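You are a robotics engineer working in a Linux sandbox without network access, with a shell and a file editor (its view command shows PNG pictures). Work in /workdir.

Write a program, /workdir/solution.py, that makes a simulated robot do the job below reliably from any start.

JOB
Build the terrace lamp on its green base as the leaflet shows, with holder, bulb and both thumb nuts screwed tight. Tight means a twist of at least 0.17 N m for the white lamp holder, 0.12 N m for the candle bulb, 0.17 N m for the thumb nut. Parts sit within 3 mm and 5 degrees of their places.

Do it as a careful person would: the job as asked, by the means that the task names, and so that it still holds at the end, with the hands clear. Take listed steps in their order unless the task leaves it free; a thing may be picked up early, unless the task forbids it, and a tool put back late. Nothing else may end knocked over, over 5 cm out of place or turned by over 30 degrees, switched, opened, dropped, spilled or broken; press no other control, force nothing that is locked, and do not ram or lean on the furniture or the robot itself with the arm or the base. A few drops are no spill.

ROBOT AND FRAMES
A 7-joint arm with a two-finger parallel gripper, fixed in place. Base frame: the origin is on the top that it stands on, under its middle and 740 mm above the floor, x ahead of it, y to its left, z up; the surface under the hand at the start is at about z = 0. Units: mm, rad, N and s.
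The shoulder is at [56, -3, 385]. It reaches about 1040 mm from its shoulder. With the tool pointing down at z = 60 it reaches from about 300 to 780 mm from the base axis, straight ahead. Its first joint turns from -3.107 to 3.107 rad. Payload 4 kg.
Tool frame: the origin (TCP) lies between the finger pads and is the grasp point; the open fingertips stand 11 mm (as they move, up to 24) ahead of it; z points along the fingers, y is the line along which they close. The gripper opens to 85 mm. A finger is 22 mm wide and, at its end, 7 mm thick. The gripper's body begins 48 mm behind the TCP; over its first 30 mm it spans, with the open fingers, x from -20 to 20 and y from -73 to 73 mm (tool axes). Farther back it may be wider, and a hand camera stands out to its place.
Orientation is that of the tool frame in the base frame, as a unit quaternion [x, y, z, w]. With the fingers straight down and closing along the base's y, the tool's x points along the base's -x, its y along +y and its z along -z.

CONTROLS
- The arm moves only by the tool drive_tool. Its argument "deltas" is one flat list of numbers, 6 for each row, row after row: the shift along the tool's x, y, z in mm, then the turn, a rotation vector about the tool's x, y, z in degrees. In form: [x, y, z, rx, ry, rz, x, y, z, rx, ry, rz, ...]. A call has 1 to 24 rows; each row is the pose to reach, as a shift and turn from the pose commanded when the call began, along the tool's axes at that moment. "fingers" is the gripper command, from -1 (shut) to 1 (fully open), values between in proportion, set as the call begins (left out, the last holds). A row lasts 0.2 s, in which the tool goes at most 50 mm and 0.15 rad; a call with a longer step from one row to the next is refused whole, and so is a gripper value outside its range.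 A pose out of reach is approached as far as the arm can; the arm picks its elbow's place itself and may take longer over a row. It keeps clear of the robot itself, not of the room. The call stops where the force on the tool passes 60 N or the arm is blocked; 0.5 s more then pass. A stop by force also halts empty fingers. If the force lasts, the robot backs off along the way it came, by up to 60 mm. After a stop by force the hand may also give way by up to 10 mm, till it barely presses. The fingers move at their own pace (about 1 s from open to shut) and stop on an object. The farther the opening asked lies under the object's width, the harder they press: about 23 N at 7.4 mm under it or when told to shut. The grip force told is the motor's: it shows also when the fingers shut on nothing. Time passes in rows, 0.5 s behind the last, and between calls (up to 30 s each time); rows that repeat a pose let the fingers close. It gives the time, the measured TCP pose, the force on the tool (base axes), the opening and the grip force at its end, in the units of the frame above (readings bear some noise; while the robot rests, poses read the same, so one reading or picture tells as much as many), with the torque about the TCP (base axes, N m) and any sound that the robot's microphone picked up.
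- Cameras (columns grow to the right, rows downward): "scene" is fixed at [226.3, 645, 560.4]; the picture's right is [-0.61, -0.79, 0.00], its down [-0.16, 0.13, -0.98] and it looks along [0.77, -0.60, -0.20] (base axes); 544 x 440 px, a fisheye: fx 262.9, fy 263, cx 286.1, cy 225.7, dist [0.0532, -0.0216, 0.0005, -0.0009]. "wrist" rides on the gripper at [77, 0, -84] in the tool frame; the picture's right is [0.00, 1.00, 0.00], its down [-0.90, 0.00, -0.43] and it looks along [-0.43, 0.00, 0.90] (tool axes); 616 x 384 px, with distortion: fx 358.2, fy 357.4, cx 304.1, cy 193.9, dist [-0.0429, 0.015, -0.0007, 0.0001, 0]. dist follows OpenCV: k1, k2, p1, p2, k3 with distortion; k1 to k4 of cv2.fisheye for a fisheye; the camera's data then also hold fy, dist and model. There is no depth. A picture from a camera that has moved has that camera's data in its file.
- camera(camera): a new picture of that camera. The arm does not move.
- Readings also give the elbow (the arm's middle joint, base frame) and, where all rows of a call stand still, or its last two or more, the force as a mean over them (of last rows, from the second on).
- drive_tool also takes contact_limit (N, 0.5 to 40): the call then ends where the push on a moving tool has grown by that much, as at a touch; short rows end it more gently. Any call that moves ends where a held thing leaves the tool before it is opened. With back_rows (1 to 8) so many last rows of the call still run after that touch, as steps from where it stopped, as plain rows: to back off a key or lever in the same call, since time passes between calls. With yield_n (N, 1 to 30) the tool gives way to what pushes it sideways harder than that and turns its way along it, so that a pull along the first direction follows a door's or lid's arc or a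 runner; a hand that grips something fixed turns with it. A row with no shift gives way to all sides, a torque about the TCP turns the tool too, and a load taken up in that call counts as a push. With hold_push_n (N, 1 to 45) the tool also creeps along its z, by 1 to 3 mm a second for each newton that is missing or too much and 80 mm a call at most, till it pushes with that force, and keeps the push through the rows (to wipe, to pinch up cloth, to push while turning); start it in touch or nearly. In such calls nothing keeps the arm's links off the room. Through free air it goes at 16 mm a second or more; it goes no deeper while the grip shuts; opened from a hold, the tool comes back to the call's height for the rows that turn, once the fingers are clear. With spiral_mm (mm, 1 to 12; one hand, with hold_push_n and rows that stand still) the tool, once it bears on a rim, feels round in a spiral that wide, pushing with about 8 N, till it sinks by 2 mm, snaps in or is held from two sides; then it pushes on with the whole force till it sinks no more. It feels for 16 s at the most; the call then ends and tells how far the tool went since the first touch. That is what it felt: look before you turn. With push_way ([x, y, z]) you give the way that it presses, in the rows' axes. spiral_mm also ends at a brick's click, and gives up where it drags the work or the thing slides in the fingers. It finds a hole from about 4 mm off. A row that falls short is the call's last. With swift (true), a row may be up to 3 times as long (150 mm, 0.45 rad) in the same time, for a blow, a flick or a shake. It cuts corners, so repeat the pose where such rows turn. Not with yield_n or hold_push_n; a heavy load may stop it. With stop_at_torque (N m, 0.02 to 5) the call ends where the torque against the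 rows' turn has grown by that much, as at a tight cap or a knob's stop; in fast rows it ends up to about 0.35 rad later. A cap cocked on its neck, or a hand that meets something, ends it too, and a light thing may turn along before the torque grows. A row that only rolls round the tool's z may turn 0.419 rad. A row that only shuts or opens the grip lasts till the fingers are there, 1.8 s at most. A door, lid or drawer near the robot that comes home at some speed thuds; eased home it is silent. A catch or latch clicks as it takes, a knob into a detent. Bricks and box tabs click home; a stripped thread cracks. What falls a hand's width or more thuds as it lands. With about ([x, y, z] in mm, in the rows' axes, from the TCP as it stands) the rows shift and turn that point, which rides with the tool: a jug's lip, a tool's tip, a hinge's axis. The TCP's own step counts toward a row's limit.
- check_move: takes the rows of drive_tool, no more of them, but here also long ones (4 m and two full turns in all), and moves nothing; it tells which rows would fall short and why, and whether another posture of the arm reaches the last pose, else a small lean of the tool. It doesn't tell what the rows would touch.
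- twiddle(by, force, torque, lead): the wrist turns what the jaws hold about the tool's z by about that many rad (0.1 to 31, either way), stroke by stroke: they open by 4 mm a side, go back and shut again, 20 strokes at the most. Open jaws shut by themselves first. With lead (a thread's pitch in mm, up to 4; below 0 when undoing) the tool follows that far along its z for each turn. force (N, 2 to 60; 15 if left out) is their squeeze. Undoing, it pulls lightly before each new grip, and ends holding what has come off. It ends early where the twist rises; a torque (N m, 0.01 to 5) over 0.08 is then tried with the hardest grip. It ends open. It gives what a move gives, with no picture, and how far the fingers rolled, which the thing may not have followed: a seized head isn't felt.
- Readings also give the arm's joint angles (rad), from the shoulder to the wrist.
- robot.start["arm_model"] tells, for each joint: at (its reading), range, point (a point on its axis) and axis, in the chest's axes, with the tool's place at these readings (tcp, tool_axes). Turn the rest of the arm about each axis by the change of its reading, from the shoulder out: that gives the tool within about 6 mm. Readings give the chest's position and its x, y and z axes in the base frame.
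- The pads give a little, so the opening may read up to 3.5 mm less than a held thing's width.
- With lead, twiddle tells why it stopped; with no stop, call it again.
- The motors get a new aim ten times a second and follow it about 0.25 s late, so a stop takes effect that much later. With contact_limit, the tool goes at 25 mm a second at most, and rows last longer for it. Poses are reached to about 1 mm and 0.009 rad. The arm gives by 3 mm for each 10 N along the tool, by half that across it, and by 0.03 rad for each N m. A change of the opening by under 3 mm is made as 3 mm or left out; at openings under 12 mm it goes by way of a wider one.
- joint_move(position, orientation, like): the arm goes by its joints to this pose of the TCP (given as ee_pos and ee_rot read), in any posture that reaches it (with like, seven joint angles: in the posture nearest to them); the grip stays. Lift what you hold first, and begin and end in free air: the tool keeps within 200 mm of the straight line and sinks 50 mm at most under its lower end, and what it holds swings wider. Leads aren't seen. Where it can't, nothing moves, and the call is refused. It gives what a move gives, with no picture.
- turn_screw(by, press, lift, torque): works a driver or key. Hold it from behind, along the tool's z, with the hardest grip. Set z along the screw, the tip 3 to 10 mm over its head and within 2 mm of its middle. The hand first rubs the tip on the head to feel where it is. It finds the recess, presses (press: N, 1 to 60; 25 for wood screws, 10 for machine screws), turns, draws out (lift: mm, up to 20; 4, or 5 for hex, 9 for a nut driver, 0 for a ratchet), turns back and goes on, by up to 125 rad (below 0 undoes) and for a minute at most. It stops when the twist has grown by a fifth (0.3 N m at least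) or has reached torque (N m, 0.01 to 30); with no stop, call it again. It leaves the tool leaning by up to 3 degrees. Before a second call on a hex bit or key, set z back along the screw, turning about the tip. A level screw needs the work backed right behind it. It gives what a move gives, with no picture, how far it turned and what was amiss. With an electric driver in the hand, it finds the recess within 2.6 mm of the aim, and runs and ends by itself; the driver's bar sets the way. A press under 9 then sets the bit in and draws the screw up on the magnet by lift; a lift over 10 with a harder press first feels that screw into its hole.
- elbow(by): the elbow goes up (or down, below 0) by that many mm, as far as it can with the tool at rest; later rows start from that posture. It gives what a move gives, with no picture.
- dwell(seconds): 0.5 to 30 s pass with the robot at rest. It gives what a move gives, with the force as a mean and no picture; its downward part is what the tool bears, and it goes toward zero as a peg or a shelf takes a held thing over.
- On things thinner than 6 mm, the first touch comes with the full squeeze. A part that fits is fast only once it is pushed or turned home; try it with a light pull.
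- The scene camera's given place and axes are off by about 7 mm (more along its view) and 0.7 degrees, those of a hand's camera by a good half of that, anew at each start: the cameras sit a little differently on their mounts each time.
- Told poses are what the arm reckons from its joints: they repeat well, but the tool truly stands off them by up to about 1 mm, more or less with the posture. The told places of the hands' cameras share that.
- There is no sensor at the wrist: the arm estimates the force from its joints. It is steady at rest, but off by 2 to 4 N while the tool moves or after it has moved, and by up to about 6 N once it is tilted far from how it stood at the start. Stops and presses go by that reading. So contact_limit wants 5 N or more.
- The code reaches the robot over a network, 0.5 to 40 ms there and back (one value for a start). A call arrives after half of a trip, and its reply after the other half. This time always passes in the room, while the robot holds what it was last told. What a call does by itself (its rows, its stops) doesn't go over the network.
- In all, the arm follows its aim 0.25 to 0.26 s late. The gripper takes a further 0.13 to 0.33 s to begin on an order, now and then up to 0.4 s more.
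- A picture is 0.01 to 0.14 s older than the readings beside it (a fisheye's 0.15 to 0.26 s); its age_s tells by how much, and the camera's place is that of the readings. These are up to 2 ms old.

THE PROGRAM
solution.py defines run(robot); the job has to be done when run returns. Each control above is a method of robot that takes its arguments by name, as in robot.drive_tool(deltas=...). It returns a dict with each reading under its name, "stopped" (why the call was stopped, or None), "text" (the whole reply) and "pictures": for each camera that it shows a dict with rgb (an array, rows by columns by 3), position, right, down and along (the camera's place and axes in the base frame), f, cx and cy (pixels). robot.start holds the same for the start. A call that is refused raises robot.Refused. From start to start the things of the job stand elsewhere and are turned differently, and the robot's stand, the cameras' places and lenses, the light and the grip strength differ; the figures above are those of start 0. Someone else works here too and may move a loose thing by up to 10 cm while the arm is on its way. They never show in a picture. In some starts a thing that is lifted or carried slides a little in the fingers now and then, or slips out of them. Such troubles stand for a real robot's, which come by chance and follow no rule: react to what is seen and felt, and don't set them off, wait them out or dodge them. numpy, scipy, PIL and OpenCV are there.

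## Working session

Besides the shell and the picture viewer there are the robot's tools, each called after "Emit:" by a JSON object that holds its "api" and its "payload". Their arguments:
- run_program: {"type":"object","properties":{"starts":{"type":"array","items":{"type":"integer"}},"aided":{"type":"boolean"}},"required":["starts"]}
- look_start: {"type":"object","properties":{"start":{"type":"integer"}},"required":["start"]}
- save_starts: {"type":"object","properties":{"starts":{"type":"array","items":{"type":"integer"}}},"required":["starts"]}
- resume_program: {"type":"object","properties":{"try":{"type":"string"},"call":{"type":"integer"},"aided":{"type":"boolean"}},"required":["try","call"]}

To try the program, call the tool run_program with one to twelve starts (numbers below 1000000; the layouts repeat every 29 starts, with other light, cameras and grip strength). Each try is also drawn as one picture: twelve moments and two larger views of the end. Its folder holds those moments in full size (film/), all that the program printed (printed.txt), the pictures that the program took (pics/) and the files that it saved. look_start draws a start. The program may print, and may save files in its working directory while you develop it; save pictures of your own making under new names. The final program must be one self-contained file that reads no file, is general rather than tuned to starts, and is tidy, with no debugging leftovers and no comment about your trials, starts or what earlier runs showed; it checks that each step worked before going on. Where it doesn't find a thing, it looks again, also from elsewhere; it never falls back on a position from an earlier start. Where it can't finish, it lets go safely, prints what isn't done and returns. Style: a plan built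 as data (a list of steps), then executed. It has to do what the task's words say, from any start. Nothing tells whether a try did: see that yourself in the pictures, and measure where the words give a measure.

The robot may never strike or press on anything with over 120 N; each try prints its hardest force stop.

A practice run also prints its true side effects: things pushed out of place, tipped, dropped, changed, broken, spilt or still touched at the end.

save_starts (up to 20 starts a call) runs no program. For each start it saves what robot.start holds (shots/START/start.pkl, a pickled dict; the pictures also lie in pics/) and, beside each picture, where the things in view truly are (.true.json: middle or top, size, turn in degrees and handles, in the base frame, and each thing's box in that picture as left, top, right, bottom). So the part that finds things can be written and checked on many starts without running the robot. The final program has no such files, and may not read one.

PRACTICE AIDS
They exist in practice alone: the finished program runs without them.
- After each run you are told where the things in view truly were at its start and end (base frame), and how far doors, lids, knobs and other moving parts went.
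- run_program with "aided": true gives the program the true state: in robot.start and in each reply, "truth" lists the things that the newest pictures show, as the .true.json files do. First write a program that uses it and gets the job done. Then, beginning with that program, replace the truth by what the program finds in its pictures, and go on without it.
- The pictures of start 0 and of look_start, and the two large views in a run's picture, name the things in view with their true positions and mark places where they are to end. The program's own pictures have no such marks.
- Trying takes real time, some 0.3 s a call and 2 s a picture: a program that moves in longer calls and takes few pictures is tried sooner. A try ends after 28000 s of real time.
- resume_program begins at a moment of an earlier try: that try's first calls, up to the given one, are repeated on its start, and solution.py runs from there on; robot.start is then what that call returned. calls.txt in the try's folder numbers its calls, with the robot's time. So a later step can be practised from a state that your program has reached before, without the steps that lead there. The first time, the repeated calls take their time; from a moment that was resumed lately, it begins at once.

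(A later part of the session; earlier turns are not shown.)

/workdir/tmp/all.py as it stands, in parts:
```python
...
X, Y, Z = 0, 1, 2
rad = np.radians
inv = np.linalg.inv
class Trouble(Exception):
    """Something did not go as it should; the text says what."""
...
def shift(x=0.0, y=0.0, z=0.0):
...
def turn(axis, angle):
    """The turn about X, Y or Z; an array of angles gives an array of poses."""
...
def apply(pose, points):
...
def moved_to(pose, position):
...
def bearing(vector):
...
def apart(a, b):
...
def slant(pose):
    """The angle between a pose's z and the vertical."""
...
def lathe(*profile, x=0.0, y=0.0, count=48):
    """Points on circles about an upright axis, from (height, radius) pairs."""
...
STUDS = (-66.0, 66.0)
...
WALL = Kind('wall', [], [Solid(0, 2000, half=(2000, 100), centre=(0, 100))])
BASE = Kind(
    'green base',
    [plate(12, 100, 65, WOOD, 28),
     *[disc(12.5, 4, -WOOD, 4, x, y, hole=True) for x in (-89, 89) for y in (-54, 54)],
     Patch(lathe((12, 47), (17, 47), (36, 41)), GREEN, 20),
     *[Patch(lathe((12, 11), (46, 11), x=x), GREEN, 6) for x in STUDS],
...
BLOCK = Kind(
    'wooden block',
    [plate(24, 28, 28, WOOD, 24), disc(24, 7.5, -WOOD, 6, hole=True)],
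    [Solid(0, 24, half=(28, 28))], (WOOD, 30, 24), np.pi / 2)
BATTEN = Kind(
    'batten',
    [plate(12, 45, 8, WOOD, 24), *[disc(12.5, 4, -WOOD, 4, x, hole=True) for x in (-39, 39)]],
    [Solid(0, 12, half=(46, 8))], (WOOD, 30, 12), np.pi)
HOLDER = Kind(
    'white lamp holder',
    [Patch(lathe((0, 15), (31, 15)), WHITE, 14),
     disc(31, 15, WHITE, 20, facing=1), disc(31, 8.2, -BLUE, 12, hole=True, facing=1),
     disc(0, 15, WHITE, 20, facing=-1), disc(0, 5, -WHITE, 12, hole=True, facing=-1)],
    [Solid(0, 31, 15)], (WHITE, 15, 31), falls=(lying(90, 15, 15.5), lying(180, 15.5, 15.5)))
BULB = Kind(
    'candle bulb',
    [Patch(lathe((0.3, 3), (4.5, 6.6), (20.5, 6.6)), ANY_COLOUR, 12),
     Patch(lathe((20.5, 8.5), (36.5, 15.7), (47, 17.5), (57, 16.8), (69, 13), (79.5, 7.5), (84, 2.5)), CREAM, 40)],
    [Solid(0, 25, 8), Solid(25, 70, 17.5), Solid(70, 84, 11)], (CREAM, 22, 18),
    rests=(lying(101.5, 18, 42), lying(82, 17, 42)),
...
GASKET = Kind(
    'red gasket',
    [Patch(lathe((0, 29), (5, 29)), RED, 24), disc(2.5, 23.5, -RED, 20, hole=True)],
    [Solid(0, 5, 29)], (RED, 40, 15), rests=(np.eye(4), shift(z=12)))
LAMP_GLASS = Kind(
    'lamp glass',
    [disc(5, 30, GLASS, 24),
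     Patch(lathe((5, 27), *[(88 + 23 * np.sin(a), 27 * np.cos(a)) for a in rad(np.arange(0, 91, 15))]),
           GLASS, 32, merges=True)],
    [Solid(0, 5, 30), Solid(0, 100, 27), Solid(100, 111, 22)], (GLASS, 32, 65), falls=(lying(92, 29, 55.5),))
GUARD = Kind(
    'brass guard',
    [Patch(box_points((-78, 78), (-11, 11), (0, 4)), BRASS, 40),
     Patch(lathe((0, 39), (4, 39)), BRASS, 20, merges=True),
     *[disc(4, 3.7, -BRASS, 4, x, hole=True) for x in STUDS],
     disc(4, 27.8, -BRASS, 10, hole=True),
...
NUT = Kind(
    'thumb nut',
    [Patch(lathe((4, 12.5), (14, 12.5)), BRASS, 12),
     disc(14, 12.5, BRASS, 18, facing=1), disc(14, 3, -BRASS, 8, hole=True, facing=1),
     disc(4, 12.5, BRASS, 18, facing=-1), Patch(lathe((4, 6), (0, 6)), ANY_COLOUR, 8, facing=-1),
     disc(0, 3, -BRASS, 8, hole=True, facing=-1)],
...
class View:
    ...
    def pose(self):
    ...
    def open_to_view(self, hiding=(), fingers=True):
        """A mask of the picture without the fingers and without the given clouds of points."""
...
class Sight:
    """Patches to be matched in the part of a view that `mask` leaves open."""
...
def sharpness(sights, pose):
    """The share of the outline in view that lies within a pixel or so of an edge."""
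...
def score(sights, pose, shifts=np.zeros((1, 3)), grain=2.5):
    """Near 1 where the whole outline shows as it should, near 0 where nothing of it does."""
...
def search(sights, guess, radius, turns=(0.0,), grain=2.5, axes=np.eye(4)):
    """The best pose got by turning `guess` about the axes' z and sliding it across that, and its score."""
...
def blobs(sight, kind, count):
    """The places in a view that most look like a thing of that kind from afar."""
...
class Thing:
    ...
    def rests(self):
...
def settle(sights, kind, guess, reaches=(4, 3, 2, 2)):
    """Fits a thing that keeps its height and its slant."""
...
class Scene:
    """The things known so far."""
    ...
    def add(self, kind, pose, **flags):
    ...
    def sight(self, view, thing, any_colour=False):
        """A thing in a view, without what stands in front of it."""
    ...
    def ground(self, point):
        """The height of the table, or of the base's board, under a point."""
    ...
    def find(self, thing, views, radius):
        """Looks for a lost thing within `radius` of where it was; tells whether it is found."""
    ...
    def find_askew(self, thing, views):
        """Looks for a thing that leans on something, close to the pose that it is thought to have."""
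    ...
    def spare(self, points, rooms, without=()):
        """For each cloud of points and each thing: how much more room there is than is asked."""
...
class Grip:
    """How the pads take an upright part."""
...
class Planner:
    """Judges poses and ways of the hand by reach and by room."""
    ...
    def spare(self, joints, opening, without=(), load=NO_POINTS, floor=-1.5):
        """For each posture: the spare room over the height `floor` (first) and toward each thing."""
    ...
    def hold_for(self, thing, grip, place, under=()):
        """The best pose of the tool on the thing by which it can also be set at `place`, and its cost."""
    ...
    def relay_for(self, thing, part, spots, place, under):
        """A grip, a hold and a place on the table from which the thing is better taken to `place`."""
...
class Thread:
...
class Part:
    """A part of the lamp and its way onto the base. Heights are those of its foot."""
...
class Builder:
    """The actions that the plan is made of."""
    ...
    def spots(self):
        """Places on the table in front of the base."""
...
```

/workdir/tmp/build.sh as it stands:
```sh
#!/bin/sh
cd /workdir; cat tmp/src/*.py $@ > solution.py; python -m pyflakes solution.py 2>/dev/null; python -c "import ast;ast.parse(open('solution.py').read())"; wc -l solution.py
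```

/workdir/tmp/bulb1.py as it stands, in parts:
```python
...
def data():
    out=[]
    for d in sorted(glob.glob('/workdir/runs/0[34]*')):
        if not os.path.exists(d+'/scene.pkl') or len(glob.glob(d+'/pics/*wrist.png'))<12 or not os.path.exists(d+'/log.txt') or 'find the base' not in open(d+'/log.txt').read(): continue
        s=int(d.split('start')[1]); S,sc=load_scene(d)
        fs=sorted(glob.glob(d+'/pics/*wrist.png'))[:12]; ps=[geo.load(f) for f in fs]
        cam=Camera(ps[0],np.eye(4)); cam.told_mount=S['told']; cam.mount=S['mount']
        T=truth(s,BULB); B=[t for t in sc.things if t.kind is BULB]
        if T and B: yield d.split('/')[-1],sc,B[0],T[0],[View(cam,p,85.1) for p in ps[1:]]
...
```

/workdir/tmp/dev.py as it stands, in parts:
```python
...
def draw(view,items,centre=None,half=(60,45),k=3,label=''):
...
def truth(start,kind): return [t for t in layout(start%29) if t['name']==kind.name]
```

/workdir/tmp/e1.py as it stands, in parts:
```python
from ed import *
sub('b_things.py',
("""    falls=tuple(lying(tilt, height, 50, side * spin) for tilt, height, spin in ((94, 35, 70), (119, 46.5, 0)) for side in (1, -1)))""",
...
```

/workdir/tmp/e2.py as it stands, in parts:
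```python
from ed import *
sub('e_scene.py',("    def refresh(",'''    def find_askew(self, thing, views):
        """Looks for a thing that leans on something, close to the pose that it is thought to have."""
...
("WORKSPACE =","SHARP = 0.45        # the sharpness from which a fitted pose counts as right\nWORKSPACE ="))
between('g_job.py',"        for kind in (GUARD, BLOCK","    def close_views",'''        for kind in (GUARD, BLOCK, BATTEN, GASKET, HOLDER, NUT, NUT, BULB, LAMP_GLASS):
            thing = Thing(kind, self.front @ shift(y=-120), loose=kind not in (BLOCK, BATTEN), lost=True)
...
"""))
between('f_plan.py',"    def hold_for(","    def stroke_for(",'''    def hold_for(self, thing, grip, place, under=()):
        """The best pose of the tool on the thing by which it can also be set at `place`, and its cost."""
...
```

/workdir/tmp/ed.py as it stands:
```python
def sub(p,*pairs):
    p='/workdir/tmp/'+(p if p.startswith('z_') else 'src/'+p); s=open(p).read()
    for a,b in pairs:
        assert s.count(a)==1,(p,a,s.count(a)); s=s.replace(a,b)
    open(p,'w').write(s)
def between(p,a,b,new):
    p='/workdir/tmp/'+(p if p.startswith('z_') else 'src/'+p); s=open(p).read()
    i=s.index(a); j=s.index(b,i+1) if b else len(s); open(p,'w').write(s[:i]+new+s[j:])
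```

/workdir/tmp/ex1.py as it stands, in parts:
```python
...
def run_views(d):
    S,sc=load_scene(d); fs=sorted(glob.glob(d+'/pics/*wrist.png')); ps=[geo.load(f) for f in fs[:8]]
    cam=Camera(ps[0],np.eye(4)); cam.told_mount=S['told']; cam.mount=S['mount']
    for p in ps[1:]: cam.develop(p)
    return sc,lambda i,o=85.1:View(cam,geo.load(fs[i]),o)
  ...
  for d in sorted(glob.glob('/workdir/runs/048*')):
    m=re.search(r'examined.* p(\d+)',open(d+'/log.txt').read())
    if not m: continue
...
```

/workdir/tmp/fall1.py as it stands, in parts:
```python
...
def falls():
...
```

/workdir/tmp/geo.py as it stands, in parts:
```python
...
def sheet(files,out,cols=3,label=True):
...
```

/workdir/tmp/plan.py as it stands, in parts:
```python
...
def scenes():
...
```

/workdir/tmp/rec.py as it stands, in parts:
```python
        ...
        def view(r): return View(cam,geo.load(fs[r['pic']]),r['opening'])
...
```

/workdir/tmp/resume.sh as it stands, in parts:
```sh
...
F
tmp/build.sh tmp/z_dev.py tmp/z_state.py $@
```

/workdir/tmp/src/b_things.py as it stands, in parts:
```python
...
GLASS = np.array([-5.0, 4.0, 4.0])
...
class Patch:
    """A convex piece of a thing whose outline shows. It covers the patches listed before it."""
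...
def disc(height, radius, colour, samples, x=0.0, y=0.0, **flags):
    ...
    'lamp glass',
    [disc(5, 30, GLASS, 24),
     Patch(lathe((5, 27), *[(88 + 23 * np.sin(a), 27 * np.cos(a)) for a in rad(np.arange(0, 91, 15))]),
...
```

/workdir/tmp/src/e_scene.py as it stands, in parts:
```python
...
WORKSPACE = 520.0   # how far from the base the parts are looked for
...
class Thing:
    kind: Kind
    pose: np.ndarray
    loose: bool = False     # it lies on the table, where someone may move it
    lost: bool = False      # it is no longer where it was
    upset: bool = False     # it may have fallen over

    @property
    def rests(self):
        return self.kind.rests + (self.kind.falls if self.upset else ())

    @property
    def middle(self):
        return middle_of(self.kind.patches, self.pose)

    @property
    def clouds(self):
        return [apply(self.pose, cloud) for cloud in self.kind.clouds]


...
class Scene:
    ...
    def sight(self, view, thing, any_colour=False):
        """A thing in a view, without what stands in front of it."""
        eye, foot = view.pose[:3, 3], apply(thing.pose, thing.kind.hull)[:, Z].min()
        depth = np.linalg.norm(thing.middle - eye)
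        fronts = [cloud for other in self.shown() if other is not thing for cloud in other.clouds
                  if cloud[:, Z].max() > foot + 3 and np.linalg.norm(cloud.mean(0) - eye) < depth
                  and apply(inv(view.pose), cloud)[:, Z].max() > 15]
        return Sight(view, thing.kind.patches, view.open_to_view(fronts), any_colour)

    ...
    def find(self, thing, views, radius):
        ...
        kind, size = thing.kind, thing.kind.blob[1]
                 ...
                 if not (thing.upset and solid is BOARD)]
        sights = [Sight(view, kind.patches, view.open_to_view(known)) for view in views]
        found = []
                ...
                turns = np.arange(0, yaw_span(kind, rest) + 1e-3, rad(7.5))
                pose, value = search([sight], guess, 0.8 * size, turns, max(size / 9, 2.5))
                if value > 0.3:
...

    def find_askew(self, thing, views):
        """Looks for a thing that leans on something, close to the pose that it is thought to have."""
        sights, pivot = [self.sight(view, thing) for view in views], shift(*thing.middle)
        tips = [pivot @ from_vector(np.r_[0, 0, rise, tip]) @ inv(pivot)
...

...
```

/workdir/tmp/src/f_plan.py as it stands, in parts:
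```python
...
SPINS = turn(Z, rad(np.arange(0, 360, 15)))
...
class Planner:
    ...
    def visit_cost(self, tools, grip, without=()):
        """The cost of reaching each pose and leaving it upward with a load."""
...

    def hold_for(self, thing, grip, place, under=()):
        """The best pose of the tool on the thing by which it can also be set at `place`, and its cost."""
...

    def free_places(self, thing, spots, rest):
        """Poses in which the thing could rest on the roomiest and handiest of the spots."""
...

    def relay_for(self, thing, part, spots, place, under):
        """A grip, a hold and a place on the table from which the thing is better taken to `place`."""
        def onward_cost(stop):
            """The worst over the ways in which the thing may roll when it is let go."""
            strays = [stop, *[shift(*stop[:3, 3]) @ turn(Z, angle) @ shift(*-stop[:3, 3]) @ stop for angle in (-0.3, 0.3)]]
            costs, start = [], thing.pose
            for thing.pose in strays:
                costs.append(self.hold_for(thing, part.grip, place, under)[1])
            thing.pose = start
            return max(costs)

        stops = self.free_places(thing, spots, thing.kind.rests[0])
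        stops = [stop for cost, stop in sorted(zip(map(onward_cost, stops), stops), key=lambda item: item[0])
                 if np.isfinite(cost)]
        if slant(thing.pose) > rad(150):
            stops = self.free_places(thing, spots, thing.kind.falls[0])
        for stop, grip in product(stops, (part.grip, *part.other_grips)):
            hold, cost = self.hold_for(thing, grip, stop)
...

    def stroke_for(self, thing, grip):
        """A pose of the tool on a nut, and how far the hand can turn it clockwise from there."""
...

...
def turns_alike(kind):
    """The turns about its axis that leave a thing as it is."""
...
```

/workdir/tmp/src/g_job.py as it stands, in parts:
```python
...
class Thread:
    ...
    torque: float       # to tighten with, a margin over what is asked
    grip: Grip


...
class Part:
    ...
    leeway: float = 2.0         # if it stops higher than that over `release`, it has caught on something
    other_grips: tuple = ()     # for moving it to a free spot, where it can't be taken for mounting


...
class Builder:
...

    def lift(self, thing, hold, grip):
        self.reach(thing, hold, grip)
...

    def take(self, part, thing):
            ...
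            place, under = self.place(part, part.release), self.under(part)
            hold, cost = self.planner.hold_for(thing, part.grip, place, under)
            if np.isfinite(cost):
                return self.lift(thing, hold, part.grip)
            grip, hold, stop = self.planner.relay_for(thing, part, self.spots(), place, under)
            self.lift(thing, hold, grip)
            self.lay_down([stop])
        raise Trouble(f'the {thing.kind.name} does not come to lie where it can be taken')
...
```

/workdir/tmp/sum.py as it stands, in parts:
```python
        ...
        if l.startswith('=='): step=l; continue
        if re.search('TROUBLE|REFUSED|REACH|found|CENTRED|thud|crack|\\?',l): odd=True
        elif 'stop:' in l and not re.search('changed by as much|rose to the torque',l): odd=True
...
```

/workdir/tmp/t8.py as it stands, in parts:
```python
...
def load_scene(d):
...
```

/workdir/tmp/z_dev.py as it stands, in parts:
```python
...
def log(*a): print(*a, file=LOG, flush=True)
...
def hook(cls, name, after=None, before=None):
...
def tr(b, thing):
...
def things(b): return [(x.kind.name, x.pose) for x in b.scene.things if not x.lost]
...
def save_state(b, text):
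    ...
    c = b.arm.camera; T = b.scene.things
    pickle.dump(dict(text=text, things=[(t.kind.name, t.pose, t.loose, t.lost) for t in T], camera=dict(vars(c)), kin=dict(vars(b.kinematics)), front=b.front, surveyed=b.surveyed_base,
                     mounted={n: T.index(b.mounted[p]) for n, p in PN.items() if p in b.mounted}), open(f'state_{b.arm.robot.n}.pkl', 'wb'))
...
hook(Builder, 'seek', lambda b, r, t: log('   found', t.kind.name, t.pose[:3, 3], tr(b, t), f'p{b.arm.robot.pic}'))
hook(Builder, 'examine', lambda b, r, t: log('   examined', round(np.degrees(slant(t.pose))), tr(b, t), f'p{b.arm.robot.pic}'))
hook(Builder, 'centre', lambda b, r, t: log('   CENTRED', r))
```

```bash
cd /workdir/tmp; cat > e3.py <<'F'
from ed import *
between('h_plan.py',"ACROSS =","PLAN = [",'''# Leans under -40 degrees serve for a part that lies on its side, those over 120 for one that is upside down.
ACROSS = (-100, 100, -85, 85, -115, 115, -130, 130)
UPSIDE_DOWN = (135, -135, 145, -145, 125, -125)
HOLDER_GRIP = Grip(24, 8, 11, 29, 44, 55, (0, 15, -15, 30, -30, 45, -45, -52))
NUT_GRIP = Grip(9, 4.8, 4.8, 24, 33, 55, (25, 20, 35, -20, -25, -35, 15, -15, 45, 52))
CENTRING_GRIP = Grip(5, 4, 4, 56, 78, 55, (48, 42, 55))
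NUT_THREAD = Thread(1.0, 6.5, 0.22, NUT_GRIP)

THE_HOLDER = Part(
    HOLDER, HOLDER_GRIP, (80, 54), 41, 36.5, Thread(1.5, 3, 0.22, HOLDER_GRIP),
    other_grips=(Grip(16, 7, 11, 29, 44, 55, ACROSS + UPSIDE_DOWN),))
THE_BULB = Part(
    BULB, Grip(47, 8, 11, 34.5, 46, 65, (-45, -55, -65, -35, -75, 65, 75)), (100, 73), 58, 50,
    Thread(2.8, 3, 0.16, Grip(46, 15, 11, 34.5, 50, 65, (0,))), leeway=3,
    other_grips=(Grip(47, 8, 11, 34.5, 44, 55, ACROSS), Grip(56, 8, 11, 33.5, 42, 55, ACROSS),
                 Grip(6, 4, 11, 13.5, 22, 55, ACROSS)))
THE_GASKET = Part(GASKET, Grip(3.2, 3.2, 3.2, 5.6, 14, 55, (40, 50, 30, 58, 20), (26, -26)), (140,), 125, 36)
THE_GLASS = Part(
    LAMP_GLASS, Grip(66, 16, 11, 54.4, 72, 85, (0, 15, -15, 30, -30, 45, -45, -55)), (160, 140, 60), 41, 41, leeway=4,
    other_grips=(Grip(55, 12, 11, 54.4, 72, 70, (-45, -55, -65, -35, -75, *ACROSS)),))
THE_GUARD = Part(
    GUARD, Grip(122, 6, 6, 23.7, 40, 55, (0, 15, -15, 30, -30, 45, -45, -60, -70)), (160, 100, 64), 46, 46, leeway=7)
FIRST_NUT, SECOND_NUT = (
    Part(NUT, NUT_GRIP, (85, 64), 56.5, 50, NUT_THREAD, x,
         other_grips=(Grip(10, 4, 11, 24, 33, 55, (-35, -30, -40)), Grip(4.5, 4, 11, 24, 33, 55, UPSIDE_DOWN)))
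    for x in STUDS)

''')
F
python e3.py
cat > fall2.py <<'F'
from fall1 import *
ims=[]
for n,k,T,V,sc in falls():
    if len(sys.argv)>1 and k.name.split()[-1] not in sys.argv[1:]: continue
    c=np.array(T['centre']); keep=[t for t in sc.things if t.kind.blob is None or t.kind in (BASE,BLOCK,BATTEN,BULB)]
    sc2=Scene(); sc2.things=keep; th=sc2.add(k,shift(c[0]+40,c[1]-30),loose=True,lost=True,upset=True); out=[]; t0=time.time()
    def err(): return 'LOST' if th.lost else f"{np.linalg.norm(apply(th.pose,np.array([[0,0,k.solids[-1].high/2]]))[0]-c):.1f}/{np.degrees(slant(th.pose)):.0f}"
    sc2.find(th,V[:1],520); out.append(err())
    if th.lost: th.pose=shift(c[0]+10,c[1]-10)
    th.lost=True; sc2.find(th,V[1:],150); out.append(err()); S=[sc2.sight(v,th) for v in V[1:]]; out.append(round(float(sharpness(S,th.pose)),2))
    sc2.find_askew(th,V[1:]); out.append(err())
    print(n,k.name.split()[-1],T['tilt'],c[2],out,round(time.time()-t0),flush=True)
F
python fall2.py
```

```text
233 holder 91 15.0 ['5.6/90', 'LOST', 0.12, 'LOST'] 3
233 nut 90 12.0 ['179.7/0', '180.8/0', 0.82, '180.8/0'] 2
233 glass 92 29.0 ['18.3/92', '10.6/92', 0.27, '10.6/92'] 2
236 holder 90 15.0 ['LOST', 'LOST', 0.05, 'LOST'] 2
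236 nut 180 7.0 ['2.9/0', '0.9/180', 0.61, '0.9/180'] 1
236 guard 0 64.0 ['1.4/0', '1.6/0', 0.66, '1.6/0'] 6
237 holder 90 15.0 ['1.3/180', 'LOST', 0.12, 'LOST'] 2
237 glass 92 29.0 ['5.3/92', '6.0/92', 0.53, '6.0/92'] 3
237 guard 0 64.0 ['0.7/0', '0.5/0', 0.65, '0.5/0'] 7
240 holder 0 16.0 ['1.3/0', '1.1/0', 0.68, '1.1/0'] 2
240 guard 94 34.0 ['0.4/95', '1.2/95', 0.5, '1.2/95'] 8
243 holder 180 16.0 ['1.5/180', '1.4/180', 0.76, '1.4/180'] 2
243 glass 92 29.0 ['5.6/92', '6.0/92', 0.43, '6.0/92'] 2
243 guard 94 34.0 ['1.6/95', '1.5/95', 0.44, '1.5/95'] 8
245 holder 180 16.0 ['0.8/180', '1.1/180', 0.79, '1.1/180'] 1
245 glass 92 29.0 ['4.8/92', '4.8/92', 0.54, '4.8/92'] 2
245 guard 0 64.0 ['1.1/0', '0.9/0', 0.66, '0.9/0'] 7
```

```bash
cd /workdir/tmp; cat > fall3.py <<'F'
from fall1 import *
ims=[]
for n,k,T,V,sc in falls():
    if not T['tilt'] or T['tilt']>170 or k is GUARD: continue
    c=np.array(T['centre']); keep=[t for t in sc.things if t.kind.blob is None or t.kind in (BASE,BLOCK,BATTEN,BULB)]
    sc2=Scene(); sc2.things=keep; th=sc2.add(k,shift(c[0]+4,c[1]-3),loose=True,lost=True,upset=True)
    S=[sc2.sight(v,th) for v in V[1:]]; rest=k.falls[0]
    p,val=search(S,shift(*c[:2])@rest,2.6,rad(np.arange(0,360,5))); p=settle(S,k,p)
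    print(n,k.name,T['yaw'],np.degrees(bearing(p[:3,2])).round(),round(val,2),score(S,p).round(2),round(sharpness(S,p),2),apply(p,np.array([[0,0,k.solids[-1].high/2]]))[0]-c,[np.round(min(np.linalg.norm(b[:2]-c[:2]) for b in blobs(s,k,6))) for s in S])
    h=130 if k is LAMP_GLASS else 45
    ims+=[draw(v,[(k.patches,p)],c,(h,h),130/h,n) for v in V[1:3]]
geo.sheet(ims,'/workdir/tmp/a.png',6)
F
python fall3.py
```

```text
233 white lamp holder 54.0 143.0 0.6 [0.37] 0.44 [-0.25  0.53  0.  ] [np.float64(2.0), np.float64(5.0), np.float64(4.0)]
233 thumb nut -16.0 45.0 0.53 [0.54] 0.2 [-1.38  0.3   0.  ] [np.float64(3.0), np.float64(1.0), np.float64(5.0)]
233 lamp glass 43.0 -20.0 0.26 [0.28] 0.12 [-0.16  6.06  0.  ] [np.float64(25.0), np.float64(19.0), np.float64(15.0)]
236 white lamp holder 138.0 -134.0 0.4 [0.41] 0.53 [ 0.04 -0.99  0.  ] [np.float64(5.0), np.float64(7.0), np.float64(0.0)]
237 white lamp holder 112.0 -157.0 0.6 [0.36] 0.35 [0.04 0.84 0.  ] [np.float64(2.0), np.float64(9.0), np.float64(2.0)]
237 lamp glass 81.0 -8.0 0.8 [0.92] 0.52 [-5.62  2.3   0.  ] [np.float64(18.0), np.float64(16.0), np.float64(15.0)]
243 lamp glass 94.0 13.0 0.6 [0.68] 0.43 [0.31 0.19 0.  ] [np.float64(12.0), np.float64(50.0), np.float64(33.0)]
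245 lamp glass -69.0 16.0 0.57 [0.71] 0.23 [-2.99 -4.81 -0.  ] [np.float64(9.0), np.float64(18.0), np.float64(20.0)]
```

View /workdir/tmp/a.png

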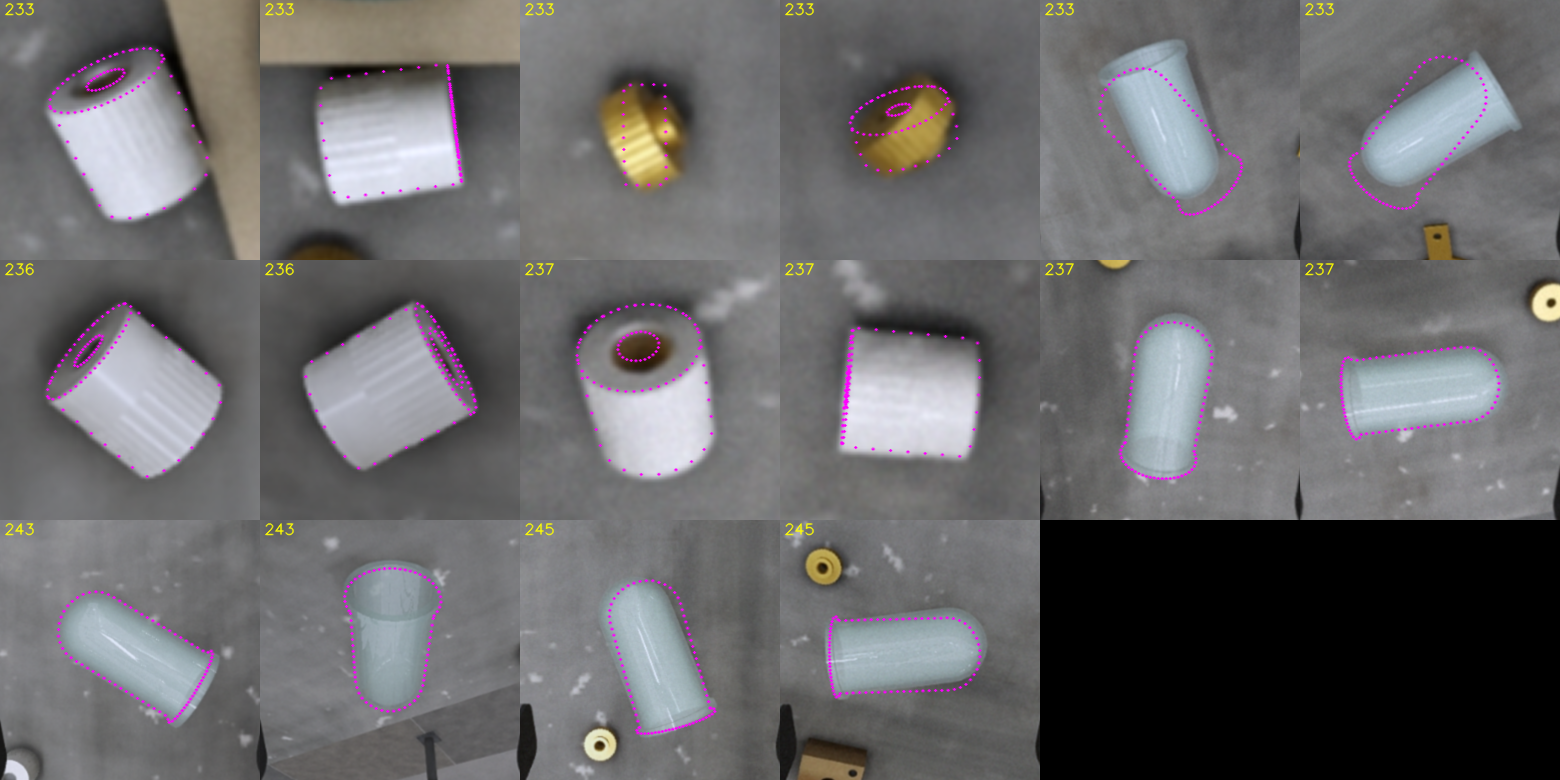

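```bash
cd /workdir/tmp; cat > e4.py <<'F'
from ed import *
sub('b_things.py',("    [disc(5, 30, GLASS, 24),","    [Patch(lathe((0, 30), (5, 30)), GLASS, 24),"))
sub('e_scene.py',("sights = [Sight(view, kind.patches, view.open_to_view(known)) for view in views]","sights = [Sight(view, kind.patches, view.open_to_view(known), thing.upset) for view in views]"),
("sights, pivot = [self.sight(view, thing) for view in views]","sights, pivot = [self.sight(view, thing, any_colour=True) for view in views]"))
F
python e4.py; sed -i 's/S=\[sc2.sight(v,th) for v in V\[1:\]\]; out.append(round(float(sharpness(S,th.pose)),2))/S=[sc2.sight(v,th,True) for v in V[1:]]; out+=[round(float(x),2) for x in (score(S,th.pose)[0],sharpness(S,th.pose))]/' fall2.py; sed -i 's/sc2.things=keep;/sc2.things=keep+([t for t in sc.things if t.kind is NUT][1:] if k is NUT else []);/' fall2.py; python fall2.py
```

```text
233 holder 91 15.0 ['8.7/90', '0.6/90', 0.93, 0.64, '0.6/90'] 5
233 nut 90 12.0 ['4.9/90', '0.6/90', 0.97, 0.6, '0.6/90'] 3
233 glass 92 29.0 ['LOST', 'LOST', 0.26, 0.03, 'LOST'] 3
236 holder 90 15.0 ['1.6/90', '1.1/90', 0.88, 0.7, '1.1/90'] 3
236 nut 180 7.0 ['2.7/0', '0.9/180', 0.95, 0.67, '0.9/180'] 2
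236 guard 0 64.0 ['1.4/0', '1.5/0', 0.98, 0.71, '1.5/0'] 11
237 holder 90 15.0 ['7.8/90', '0.9/90', 0.82, 0.48, '1.8/91'] 3
237 glass 92 29.0 ['1.2/92', '1.6/92', 0.7, 0.37, '1.6/92'] 3
237 guard 0 64.0 ['0.8/0', '0.5/0', 0.98, 0.68, '0.5/0'] 12
240 holder 0 16.0 ['1.4/0', '1.1/0', 0.95, 0.64, '1.1/0'] 3
240 guard 94 34.0 ['0.5/95', '1.0/95', 0.96, 0.64, '1.0/95'] 12
243 holder 180 16.0 ['1.4/180', '1.4/180', 0.94, 0.76, '1.4/180'] 3
243 glass 92 29.0 ['LOST', 'LOST', 0.18, 0.02, 'LOST'] 2
243 guard 94 34.0 ['1.4/95', '1.3/95', 0.97, 0.59, '1.3/95'] 13
245 holder 180 16.0 ['0.9/180', '1.1/180', 0.91, 0.76, '1.1/180'] 2
245 glass 92 29.0 ['0.6/92', '0.2/92', 0.69, 0.47, '0.2/92'] 3
245 guard 0 64.0 ['1.1/0', '0.9/0', 0.99, 0.71, '0.9/0'] 11
```

```bash
cd /workdir/tmp; cat > e5.py <<'F'
from ed import *
sub('e_scene.py',("view.open_to_view(known), thing.upset) for view","view.open_to_view(known), thing.shaded) for view"),
("self.sight(view, thing, any_colour=True) for view in views]","self.sight(view, thing) for view in views]"),
("view.open_to_view(fronts), any_colour)","view.open_to_view(fronts), any_colour or thing.shaded)"),
("search([sight], guess, 0.8 * size,","search([sight], guess, (1.5 if thing.upset else 0.8) * size,"),
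("""    @property
    def middle(self):""",'''    @property
    def shaded(self):
        """Whether it may show faces that are as dark as the table."""
        return self.upset and self.kind in (HOLDER, NUT)

    @property
    def middle(self):'''))
F
python e5.py; sed -i 's/sc2.sight(v,th,True)/sc2.sight(v,th)/' fall2.py; python fall2.py holder glass nut
cat > surv.py <<'F'
from bulb1 import *
from ex1 import run_views
from plan import scenes
for s,d in scenes().items():
    if 'find the base' not in open(d+'/log.txt').read(): continue
    sc,V=run_views(d); n=int(re.search(r'load p(\d+)|examined.* p(\d+)',open(d+'/log.txt').read()+' load p14')[1] or 14)
    V=[V(i) for i in range(1,min(12,len(glob.glob(d+'/pics/*wrist.png'))))]
    base=sc.things[1]; w=[t for t in sc.things if t.kind is WALL][0]; front=moved_to(w.pose,base.pose[:3,3]); old=sc.things[4:]; del sc.things[4:]; out=[]
    for kind in (GUARD, BLOCK, BATTEN, GASKET, HOLDER, NUT, NUT, BULB, LAMP_GLASS):
        th=Thing(kind,front@shift(y=-120),True,True)
        if sc.find(th,V,WORKSPACE):
            sc.things.append(th); T=truth(s,kind); c=apply(th.pose,np.array([[0,0,kind.solids[-1].high/2]]))[0]
            e=min(np.linalg.norm((c-t['centre'])[:2]) for t in T) if T else min([apart(o.pose,th.pose) for o in old if o.kind is kind] or [-1])
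            S=[sc.sight(v,th) for v in V]
            if e>2.5 or kind is LAMP_GLASS or score(S,th.pose)[0]<.7: out.append(f"{kind.name.split()[-1]} {e:.1f} s{score(S,th.pose)[0]:.2f}")
        else: out.append(kind.name+' MISSING')
    print(s,out,flush=True)
F
timeout 550 python surv.py
```

```text
233 holder 91 15.0 ['8.7/90', '0.6/90', 0.93, 0.64, '0.6/90'] 7
233 nut 90 12.0 ['4.9/90', '0.6/90', 0.97, 0.6, '0.6/90'] 4
233 glass 92 29.0 ['38.0/0', '0.9/92', 0.99, 0.7, '0.9/92'] 4
236 holder 90 15.0 ['1.6/90', '1.1/90', 0.88, 0.7, '1.1/90'] 5
236 nut 180 7.0 ['2.7/0', '0.9/180', 0.95, 0.67, '0.9/180'] 3
237 holder 90 15.0 ['7.8/90', '0.9/90', 0.82, 0.48, '1.8/91'] 4
237 glass 92 29.0 ['1.0/92', '1.4/92', 0.94, 0.62, '1.4/92'] 5
240 holder 0 16.0 ['1.4/0', '1.1/0', 0.95, 0.64, '1.1/0'] 5
243 holder 180 16.0 ['1.4/180', '1.4/180', 0.94, 0.76, '1.4/180'] 5
243 glass 92 29.0 ['0.9/92', '1.1/92', 0.85, 0.51, '1.1/92'] 4
245 holder 180 16.0 ['0.9/180', '1.1/180', 0.91, 0.76, '1.1/180'] 3
245 glass 92 29.0 ['0.4/92', '0.2/92', 0.95, 0.63, '0.2/92'] 4
0 ['glass 0.1 s0.95']
1 ['glass 1.1 s0.93']
2 ['glass 1.5 s0.92']
3 ['glass 1.0 s0.94']
4 ['guard 2.6 s0.87', 'nut 100.1 s0.97', 'glass 1.8 s0.82']
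5 ['glass 1.1 s0.82']
6 ['glass 0.2 s0.85']
7 ['glass 2.3 s0.84']
8 ['bulb 14.1 s0.81', 'glass 0.3 s0.83']Traceback (most recent call last):
  File "/workdir/tmp/surv.py", line 5, in <module>
    if 'find the base' not in open(d+'/log.txt').read(): continue
                              ~~~~^^^^^^^^^^^^^^
FileNotFoundError: [Errno 2] No such file or directory: '/workdir/runs/033_start38/log.txt'
```

```bash
cd /workdir/tmp; sed -i "s/    if 'find the base' not in/    if s<9 or not os.path.exists(d+'\/log.txt') or 'find the base' not in/" surv.py; (timeout 550 python surv.py | tr '\n' ' ' > surv.out) &
cat > plan2.py <<'F'
from plan import *
rng=np.random.default_rng(int(sys.argv[1])); SC=scenes()
parts=dict(holder=THE_HOLDER,bulb=THE_BULB,gasket=THE_GASKET,glass=THE_GLASS,guard=THE_GUARD,nut=FIRST_NUT)
for name in sys.argv[3:]:
  part=parts[name]
  for ri,rest in enumerate(part.kind.rests[:1]+part.kind.falls[::2 if name=='guard' else 1]):
    res=[]; t0=time.time()
    for _ in range(int(sys.argv[2])):
        s=rng.choice(list(SC)); S,sc=load_scene(SC[s]); P=Planner(kin,sc); base=sc.things[1]
        for q in parts.values():
            th=[t for t in sc.things if t.loose and t.kind is q.kind][0]
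            if q is part: break
            th.pose=base.pose@shift(q.x,0,q.seat); th.loose=False
        b=Builder.__new__(Builder); w=[t for t in sc.things if t.kind is WALL][0]; b.front=moved_to(w.pose,base.pose[:3,3]); home=th.middle
        while True:
            c=home+(base.middle-home)*rng.uniform(0,1)+rng.normal(0,50,3); th.pose=shift(c[0],c[1],sc.ground(c))@turn(Z,rng.uniform(0,6.3))@rest
            if sc.spare(apply(th.pose,th.kind.hull)[None]+[0,0,1.5],0,[th]).min()>0: break
        place=base.pose@shift(part.x,0,part.release); under=[t for t in sc.things if t.kind in (HOLDER,BULB,GASKET,LAMP_GLASS) and not t.loose and not part.x]; r=''
        for i in range(4):
            h,cst=P.hold_for(th,part.grip,place,under)
            if np.isfinite(cst): r+='D'; break
            try: g,h,stop=P.relay_for(th,part,b.spots(),place,under); th.pose=stop; r+='r'
            except Trouble: r+='X(%d)'%sc.spare(apply(th.pose,th.kind.hull)[None]+[0,0,15],0,[th]).min(); break
        res.append(r)
    print(name,round(np.degrees(slant(rest))),' '.join(res),round(time.time()-t0),flush=True)
F
timeout 560 python plan2.py 0 14 holder gasket glass guard nut; wait; cat surv.out
```

```text
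holder 0 D D D D D D D D D D D D D D 27
holder 90 X(12) X(4) D D X(5) D D X(6) X(12) D D D X(6) D 219
11 ['glass 1.5 s0.90'] 12 ['glass 0.8 s0.90'] 13 ['glass 0.2 s0.82'] 14 ['glass 1.2 s0.75'] 15 ['glass 0.7 s0.88'] 17 ['glass 0.2 s0.91'] 18 ['glass 1.0 s0.91'] 19 ['glass 0.9 s0.92'] 20 ['glass 0.7 s0.85'] 21 ['glass 1.5 s0.90'] 22 ['glass 0.7 s0.87'] 23 ['glass 1.1 s0.86'] 
```

```bash
cd /workdir/tmp; cat > e6.py <<'F'
from ed import *
between('f_plan.py',"    def hold_for(","    def free_places(",'''    def grasp_for(self, thing, grips, place, under=()):
        """A grip and the tool's pose on the thing by which it can also be set at `place`, or None."""
        for grip in grips:
            holds, costs = grip.holds()
            holds = SPINS @ holds[:, None]
            total = costs[:, None] + self.visit_cost(thing.pose @ holds, grip,
                                                     [thing, *under] if thing.pose[Z, 3] > 35 else [thing])
            alike, useful = len(turns_alike(thing.kind)), np.isfinite(total).any(1)
            if useful.any():
                setting = self.visit_cost(place @ holds[useful], grip, [thing, *under])
                total[useful] += np.tile(setting.reshape(useful.sum(), alike, -1).min(1), alike)
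            if np.isfinite(total.min()):
                return grip, holds.reshape(-1, 4, 4)[total.argmin()]
        return None

''')
between('f_plan.py',"    def relay_for(","    def stroke_for(",'''    def relay_for(self, thing, part, spots, place, under):
        """A place on the table from which the thing can be taken to `place`, and a grasp to bring it there."""
        def leads_on(stop, stray):
            start, pivot = thing.pose, shift(*stop[:3, 3])
            thing.pose = pivot @ turn(Z, stray) @ inv(pivot) @ stop
            grasp = self.grasp_for(thing, part.grips, place, under)
            thing.pose = start
            return grasp is not None

        for rest in (thing.kind.rests[0], *thing.kind.falls[:1]):
            for stop in self.free_places(thing, spots, rest):
                grasp = self.grasp_for(thing, part.other_grips + part.grips, stop)
                if grasp and all(leads_on(stop, stray) for stray in (0, -0.3, 0.3)):
                    return stop, grasp
        raise Trouble(f'the hand has no room to take the {thing.kind.name}')

''')
sub('g_job.py',("    grip: Grip\n    looks","    grips: tuple\n    looks"),
("""            hold, cost = self.planner.hold_for(thing, part.grip, place, under)
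            if np.isfinite(cost):
                return self.lift(thing, hold, part.grip)
            grip, hold, stop = self.planner.relay_for(thing, part, self.spots(), place, under)
            self.lift(thing, hold, grip)
""","""            grasp = self.planner.grasp_for(thing, part.grips, place, under)
            if grasp:
                return self.lift(thing, *grasp)
            stop, grasp = self.planner.relay_for(thing, part, self.spots(), place, under)
            self.lift(thing, *grasp)
"""),("def lift(self, thing, hold, grip):","def lift(self, thing, grip, hold):"))
between('h_plan.py',"# Leans under","PLAN = [",'''# Leans of -35 degrees and less serve for a part on its side, those about 135 for one that is upside down.
ACROSS = (-100, 100, -85, 85, -115, 115, -130, 130)
UPSIDE_DOWN = (135, -135, 145, -145, 125, -125)
HOLDER_GRIP = Grip(24, 8, 11, 29, 44, 55, (0, 15, -15, 30, -30, 45, -45, -52))
NUT_GRIP = Grip(9, 4.8, 4.8, 24, 33, 55, (25, 20, 35, -20, -25, -35, 15, -15, 45, 52))
CENTRING_GRIP = Grip(5, 4, 4, 56, 78, 55, (48, 42, 55))

THE_HOLDER = Part(
    HOLDER, (HOLDER_GRIP,), (80, 54), 41, 36.5, Thread(1.5, 3, 0.22, HOLDER_GRIP),
    other_grips=(Grip(16, 7, 11, 29, 44, 55, ACROSS + UPSIDE_DOWN),))
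THE_BULB = Part(
    BULB, (Grip(47, 8, 11, 34.5, 46, 65, (-45, -55, -65, -35, -75, 65, 75)),), (100, 73), 58, 50,
    Thread(2.8, 3, 0.16, Grip(46, 15, 11, 34.5, 50, 65, (0,))), leeway=3,
    other_grips=(Grip(47, 8, 11, 34.5, 44, 55, ACROSS), Grip(56, 8, 11, 33.5, 42, 55, ACROSS),
                 Grip(6, 4, 11, 13.5, 22, 55, ACROSS)))
THE_GASKET = Part(
    GASKET, (Grip(3.2, 3.2, 3.2, 5.6, 14, 55, (40, 50, 30, 58, 20), (26, -26)),), (140,), 125, 36)
THE_GLASS = Part(
    LAMP_GLASS, (Grip(66, 16, 11, 54.4, 72, 85, (0, 15, -15, 30, -30, 45, -45, -55)),), (160, 140, 60), 41, 41,
    leeway=4, other_grips=(Grip(55, 12, 11, 54.4, 72, 70, ACROSS),))
THE_GUARD = Part(
    GUARD, (Grip(122, 6, 6, 23.7, 40, 55, (0, 15, -15, 30, -30, 45, -45, -60, -70)),), (160, 100, 64), 46, 46,
    leeway=7, other_grips=(Grip(122, 6, 6, 23.7, 40, 55, (-80, 80, -90, 90)),))
FIRST_NUT, SECOND_NUT = (
    Part(NUT, (NUT_GRIP, Grip(10, 4, 11, 24, 33, 55, (-35, -30, -40))), (85, 64), 56.5, 50,
         Thread(1.0, 6.5, 0.22, NUT_GRIP), x,
         other_grips=(Grip(9, 5, 11, 24, 33, 55, ACROSS), Grip(4.5, 4, 11, 24, 33, 55, UPSIDE_DOWN)))
    for x in STUDS)

''')
s=open('plan2.py').read()
s=s.replace("""            h,cst=P.hold_for(th,part.grip,place,under)
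            if np.isfinite(cst): r+='D'; break
            try: g,h,stop=P.relay_for(th,part,b.spots(),place,under); th.pose=stop; r+='r'
""","""            if P.grasp_for(th,part.grips,place,under): r+='D'; break
            try: stop,g=P.relay_for(th,part,b.spots(),place,under); th.pose=stop; r+='rl'[slant(stop)>1]
""").replace("    res=[]; t0","    if ri==0 and name not in('gasket','bulb'): continue\n    res=[]; t0")
open('plan2.py','w').write(s)
F
python e6.py; export OMP_NUM_THREADS=1 OPENBLAS_NUM_THREADS=1; (timeout 560 python plan2.py 0 12 holder gasket nut > p1.out) & timeout 560 python plan2.py 0 12 glass guard; wait; cat p1.out
```

```text
glass 92 lD D lD D D D lD D lD D D D 43
guard 95 D D D D D D D D rD D D D 13
guard 119 X(12) X(12) X(12) X(12) X(12) X(12) X(12) X(12) X(12) X(12) X(12) X(12) 393
holder 90 D lD lD lD lD lD D D lD X(5) lD lD 182
holder 180 lD lD lD lD lD lD X(8) lD lD X(4) lD lD 239
gasket 0 D D D X(12) D D D D X(12) D D D 30
```

```bash
cd /workdir/tmp; cat > g1.py <<'F'
from fall1 import *
ims=[]
for n,k,T,V,sc in falls():
    if k is GUARD and n in('240','243'): ims+=[draw(v,[],np.array(T['centre']),(150,130),1.6,n) for v in V[1:3]]
sc,V=run_views('/workdir/runs/048_start209')
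for i in (74,78):
    v=V(i); ims.append(draw(v,[],None,k=0.78,label=str(i))); ims[-1]=cv2.copyMakeBorder(ims[-1],0,416-ims[-1].shape[0],0,0,0)[:,:480]
geo.sheet(ims,'/workdir/tmp/a.png',3)
F
python g1.py
```

```text
(no output)
```

View /workdir/tmp/a.png

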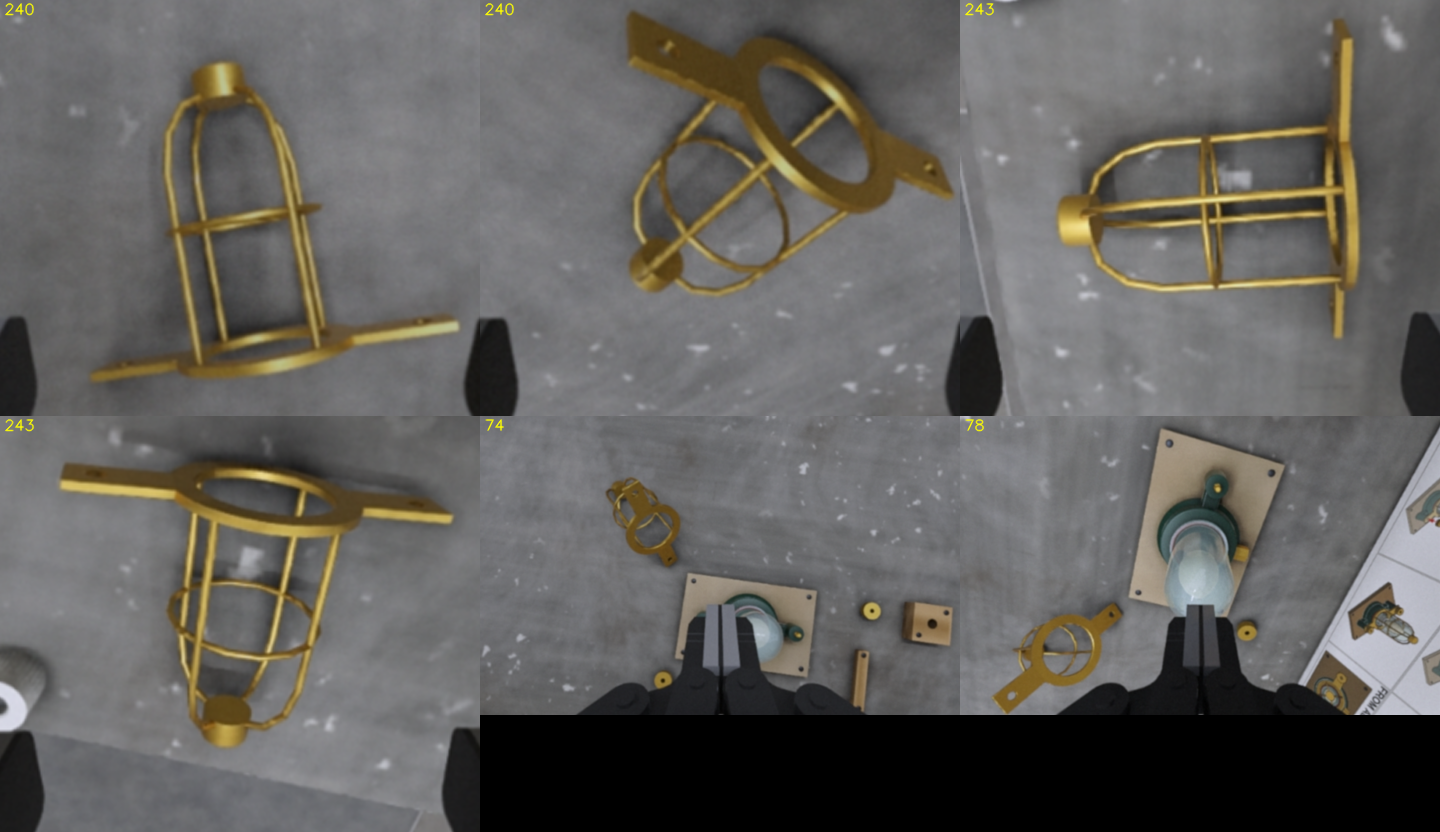

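```bash
cd /workdir/tmp; cat > e7.py <<'F'
from ed import *
sub('h_plan.py',("Grip(122, 6, 6, 23.7, 40, 55, (-80, 80, -90, 90))","Grip(123, 4, 11, 23.7, 34, 55, (-80, -90, 80, 90))"))
sub('z_dev.py',("t.loose, t.lost) for t in T]","t.loose, t.lost, t.upset) for t in T]"),
("hook(Builder, 'examine', lambda b, r, t: log('   examined', round(np.degrees(slant(t.pose))), tr(b, t), f'p{b.arm.robot.pic}'))",
"hook(Builder, 'examine', lambda b, r, t: len(t.rests) > 1 and log('   examined' + ' upset' * t.upset + ' LOST' * t.lost, t.kind.name, round(np.degrees(slant(t.pose))), tr(b, t), f'p{b.arm.robot.pic}'))\nhook(Builder, 'lay_down', lambda b, r, p: log('   LAID', round(np.degrees(slant(p[0]))), f'c{b.arm.robot.n}'))"))
s=open('sum.py').read().replace("TROUBLE|","TROUBLE|upset|LOST|LAID|DROP|"); open('sum.py','w').write(s)
F
python e7.py; cd ..; tmp/build.sh tmp/z_dev.py
```

```text
1662 solution.py
```

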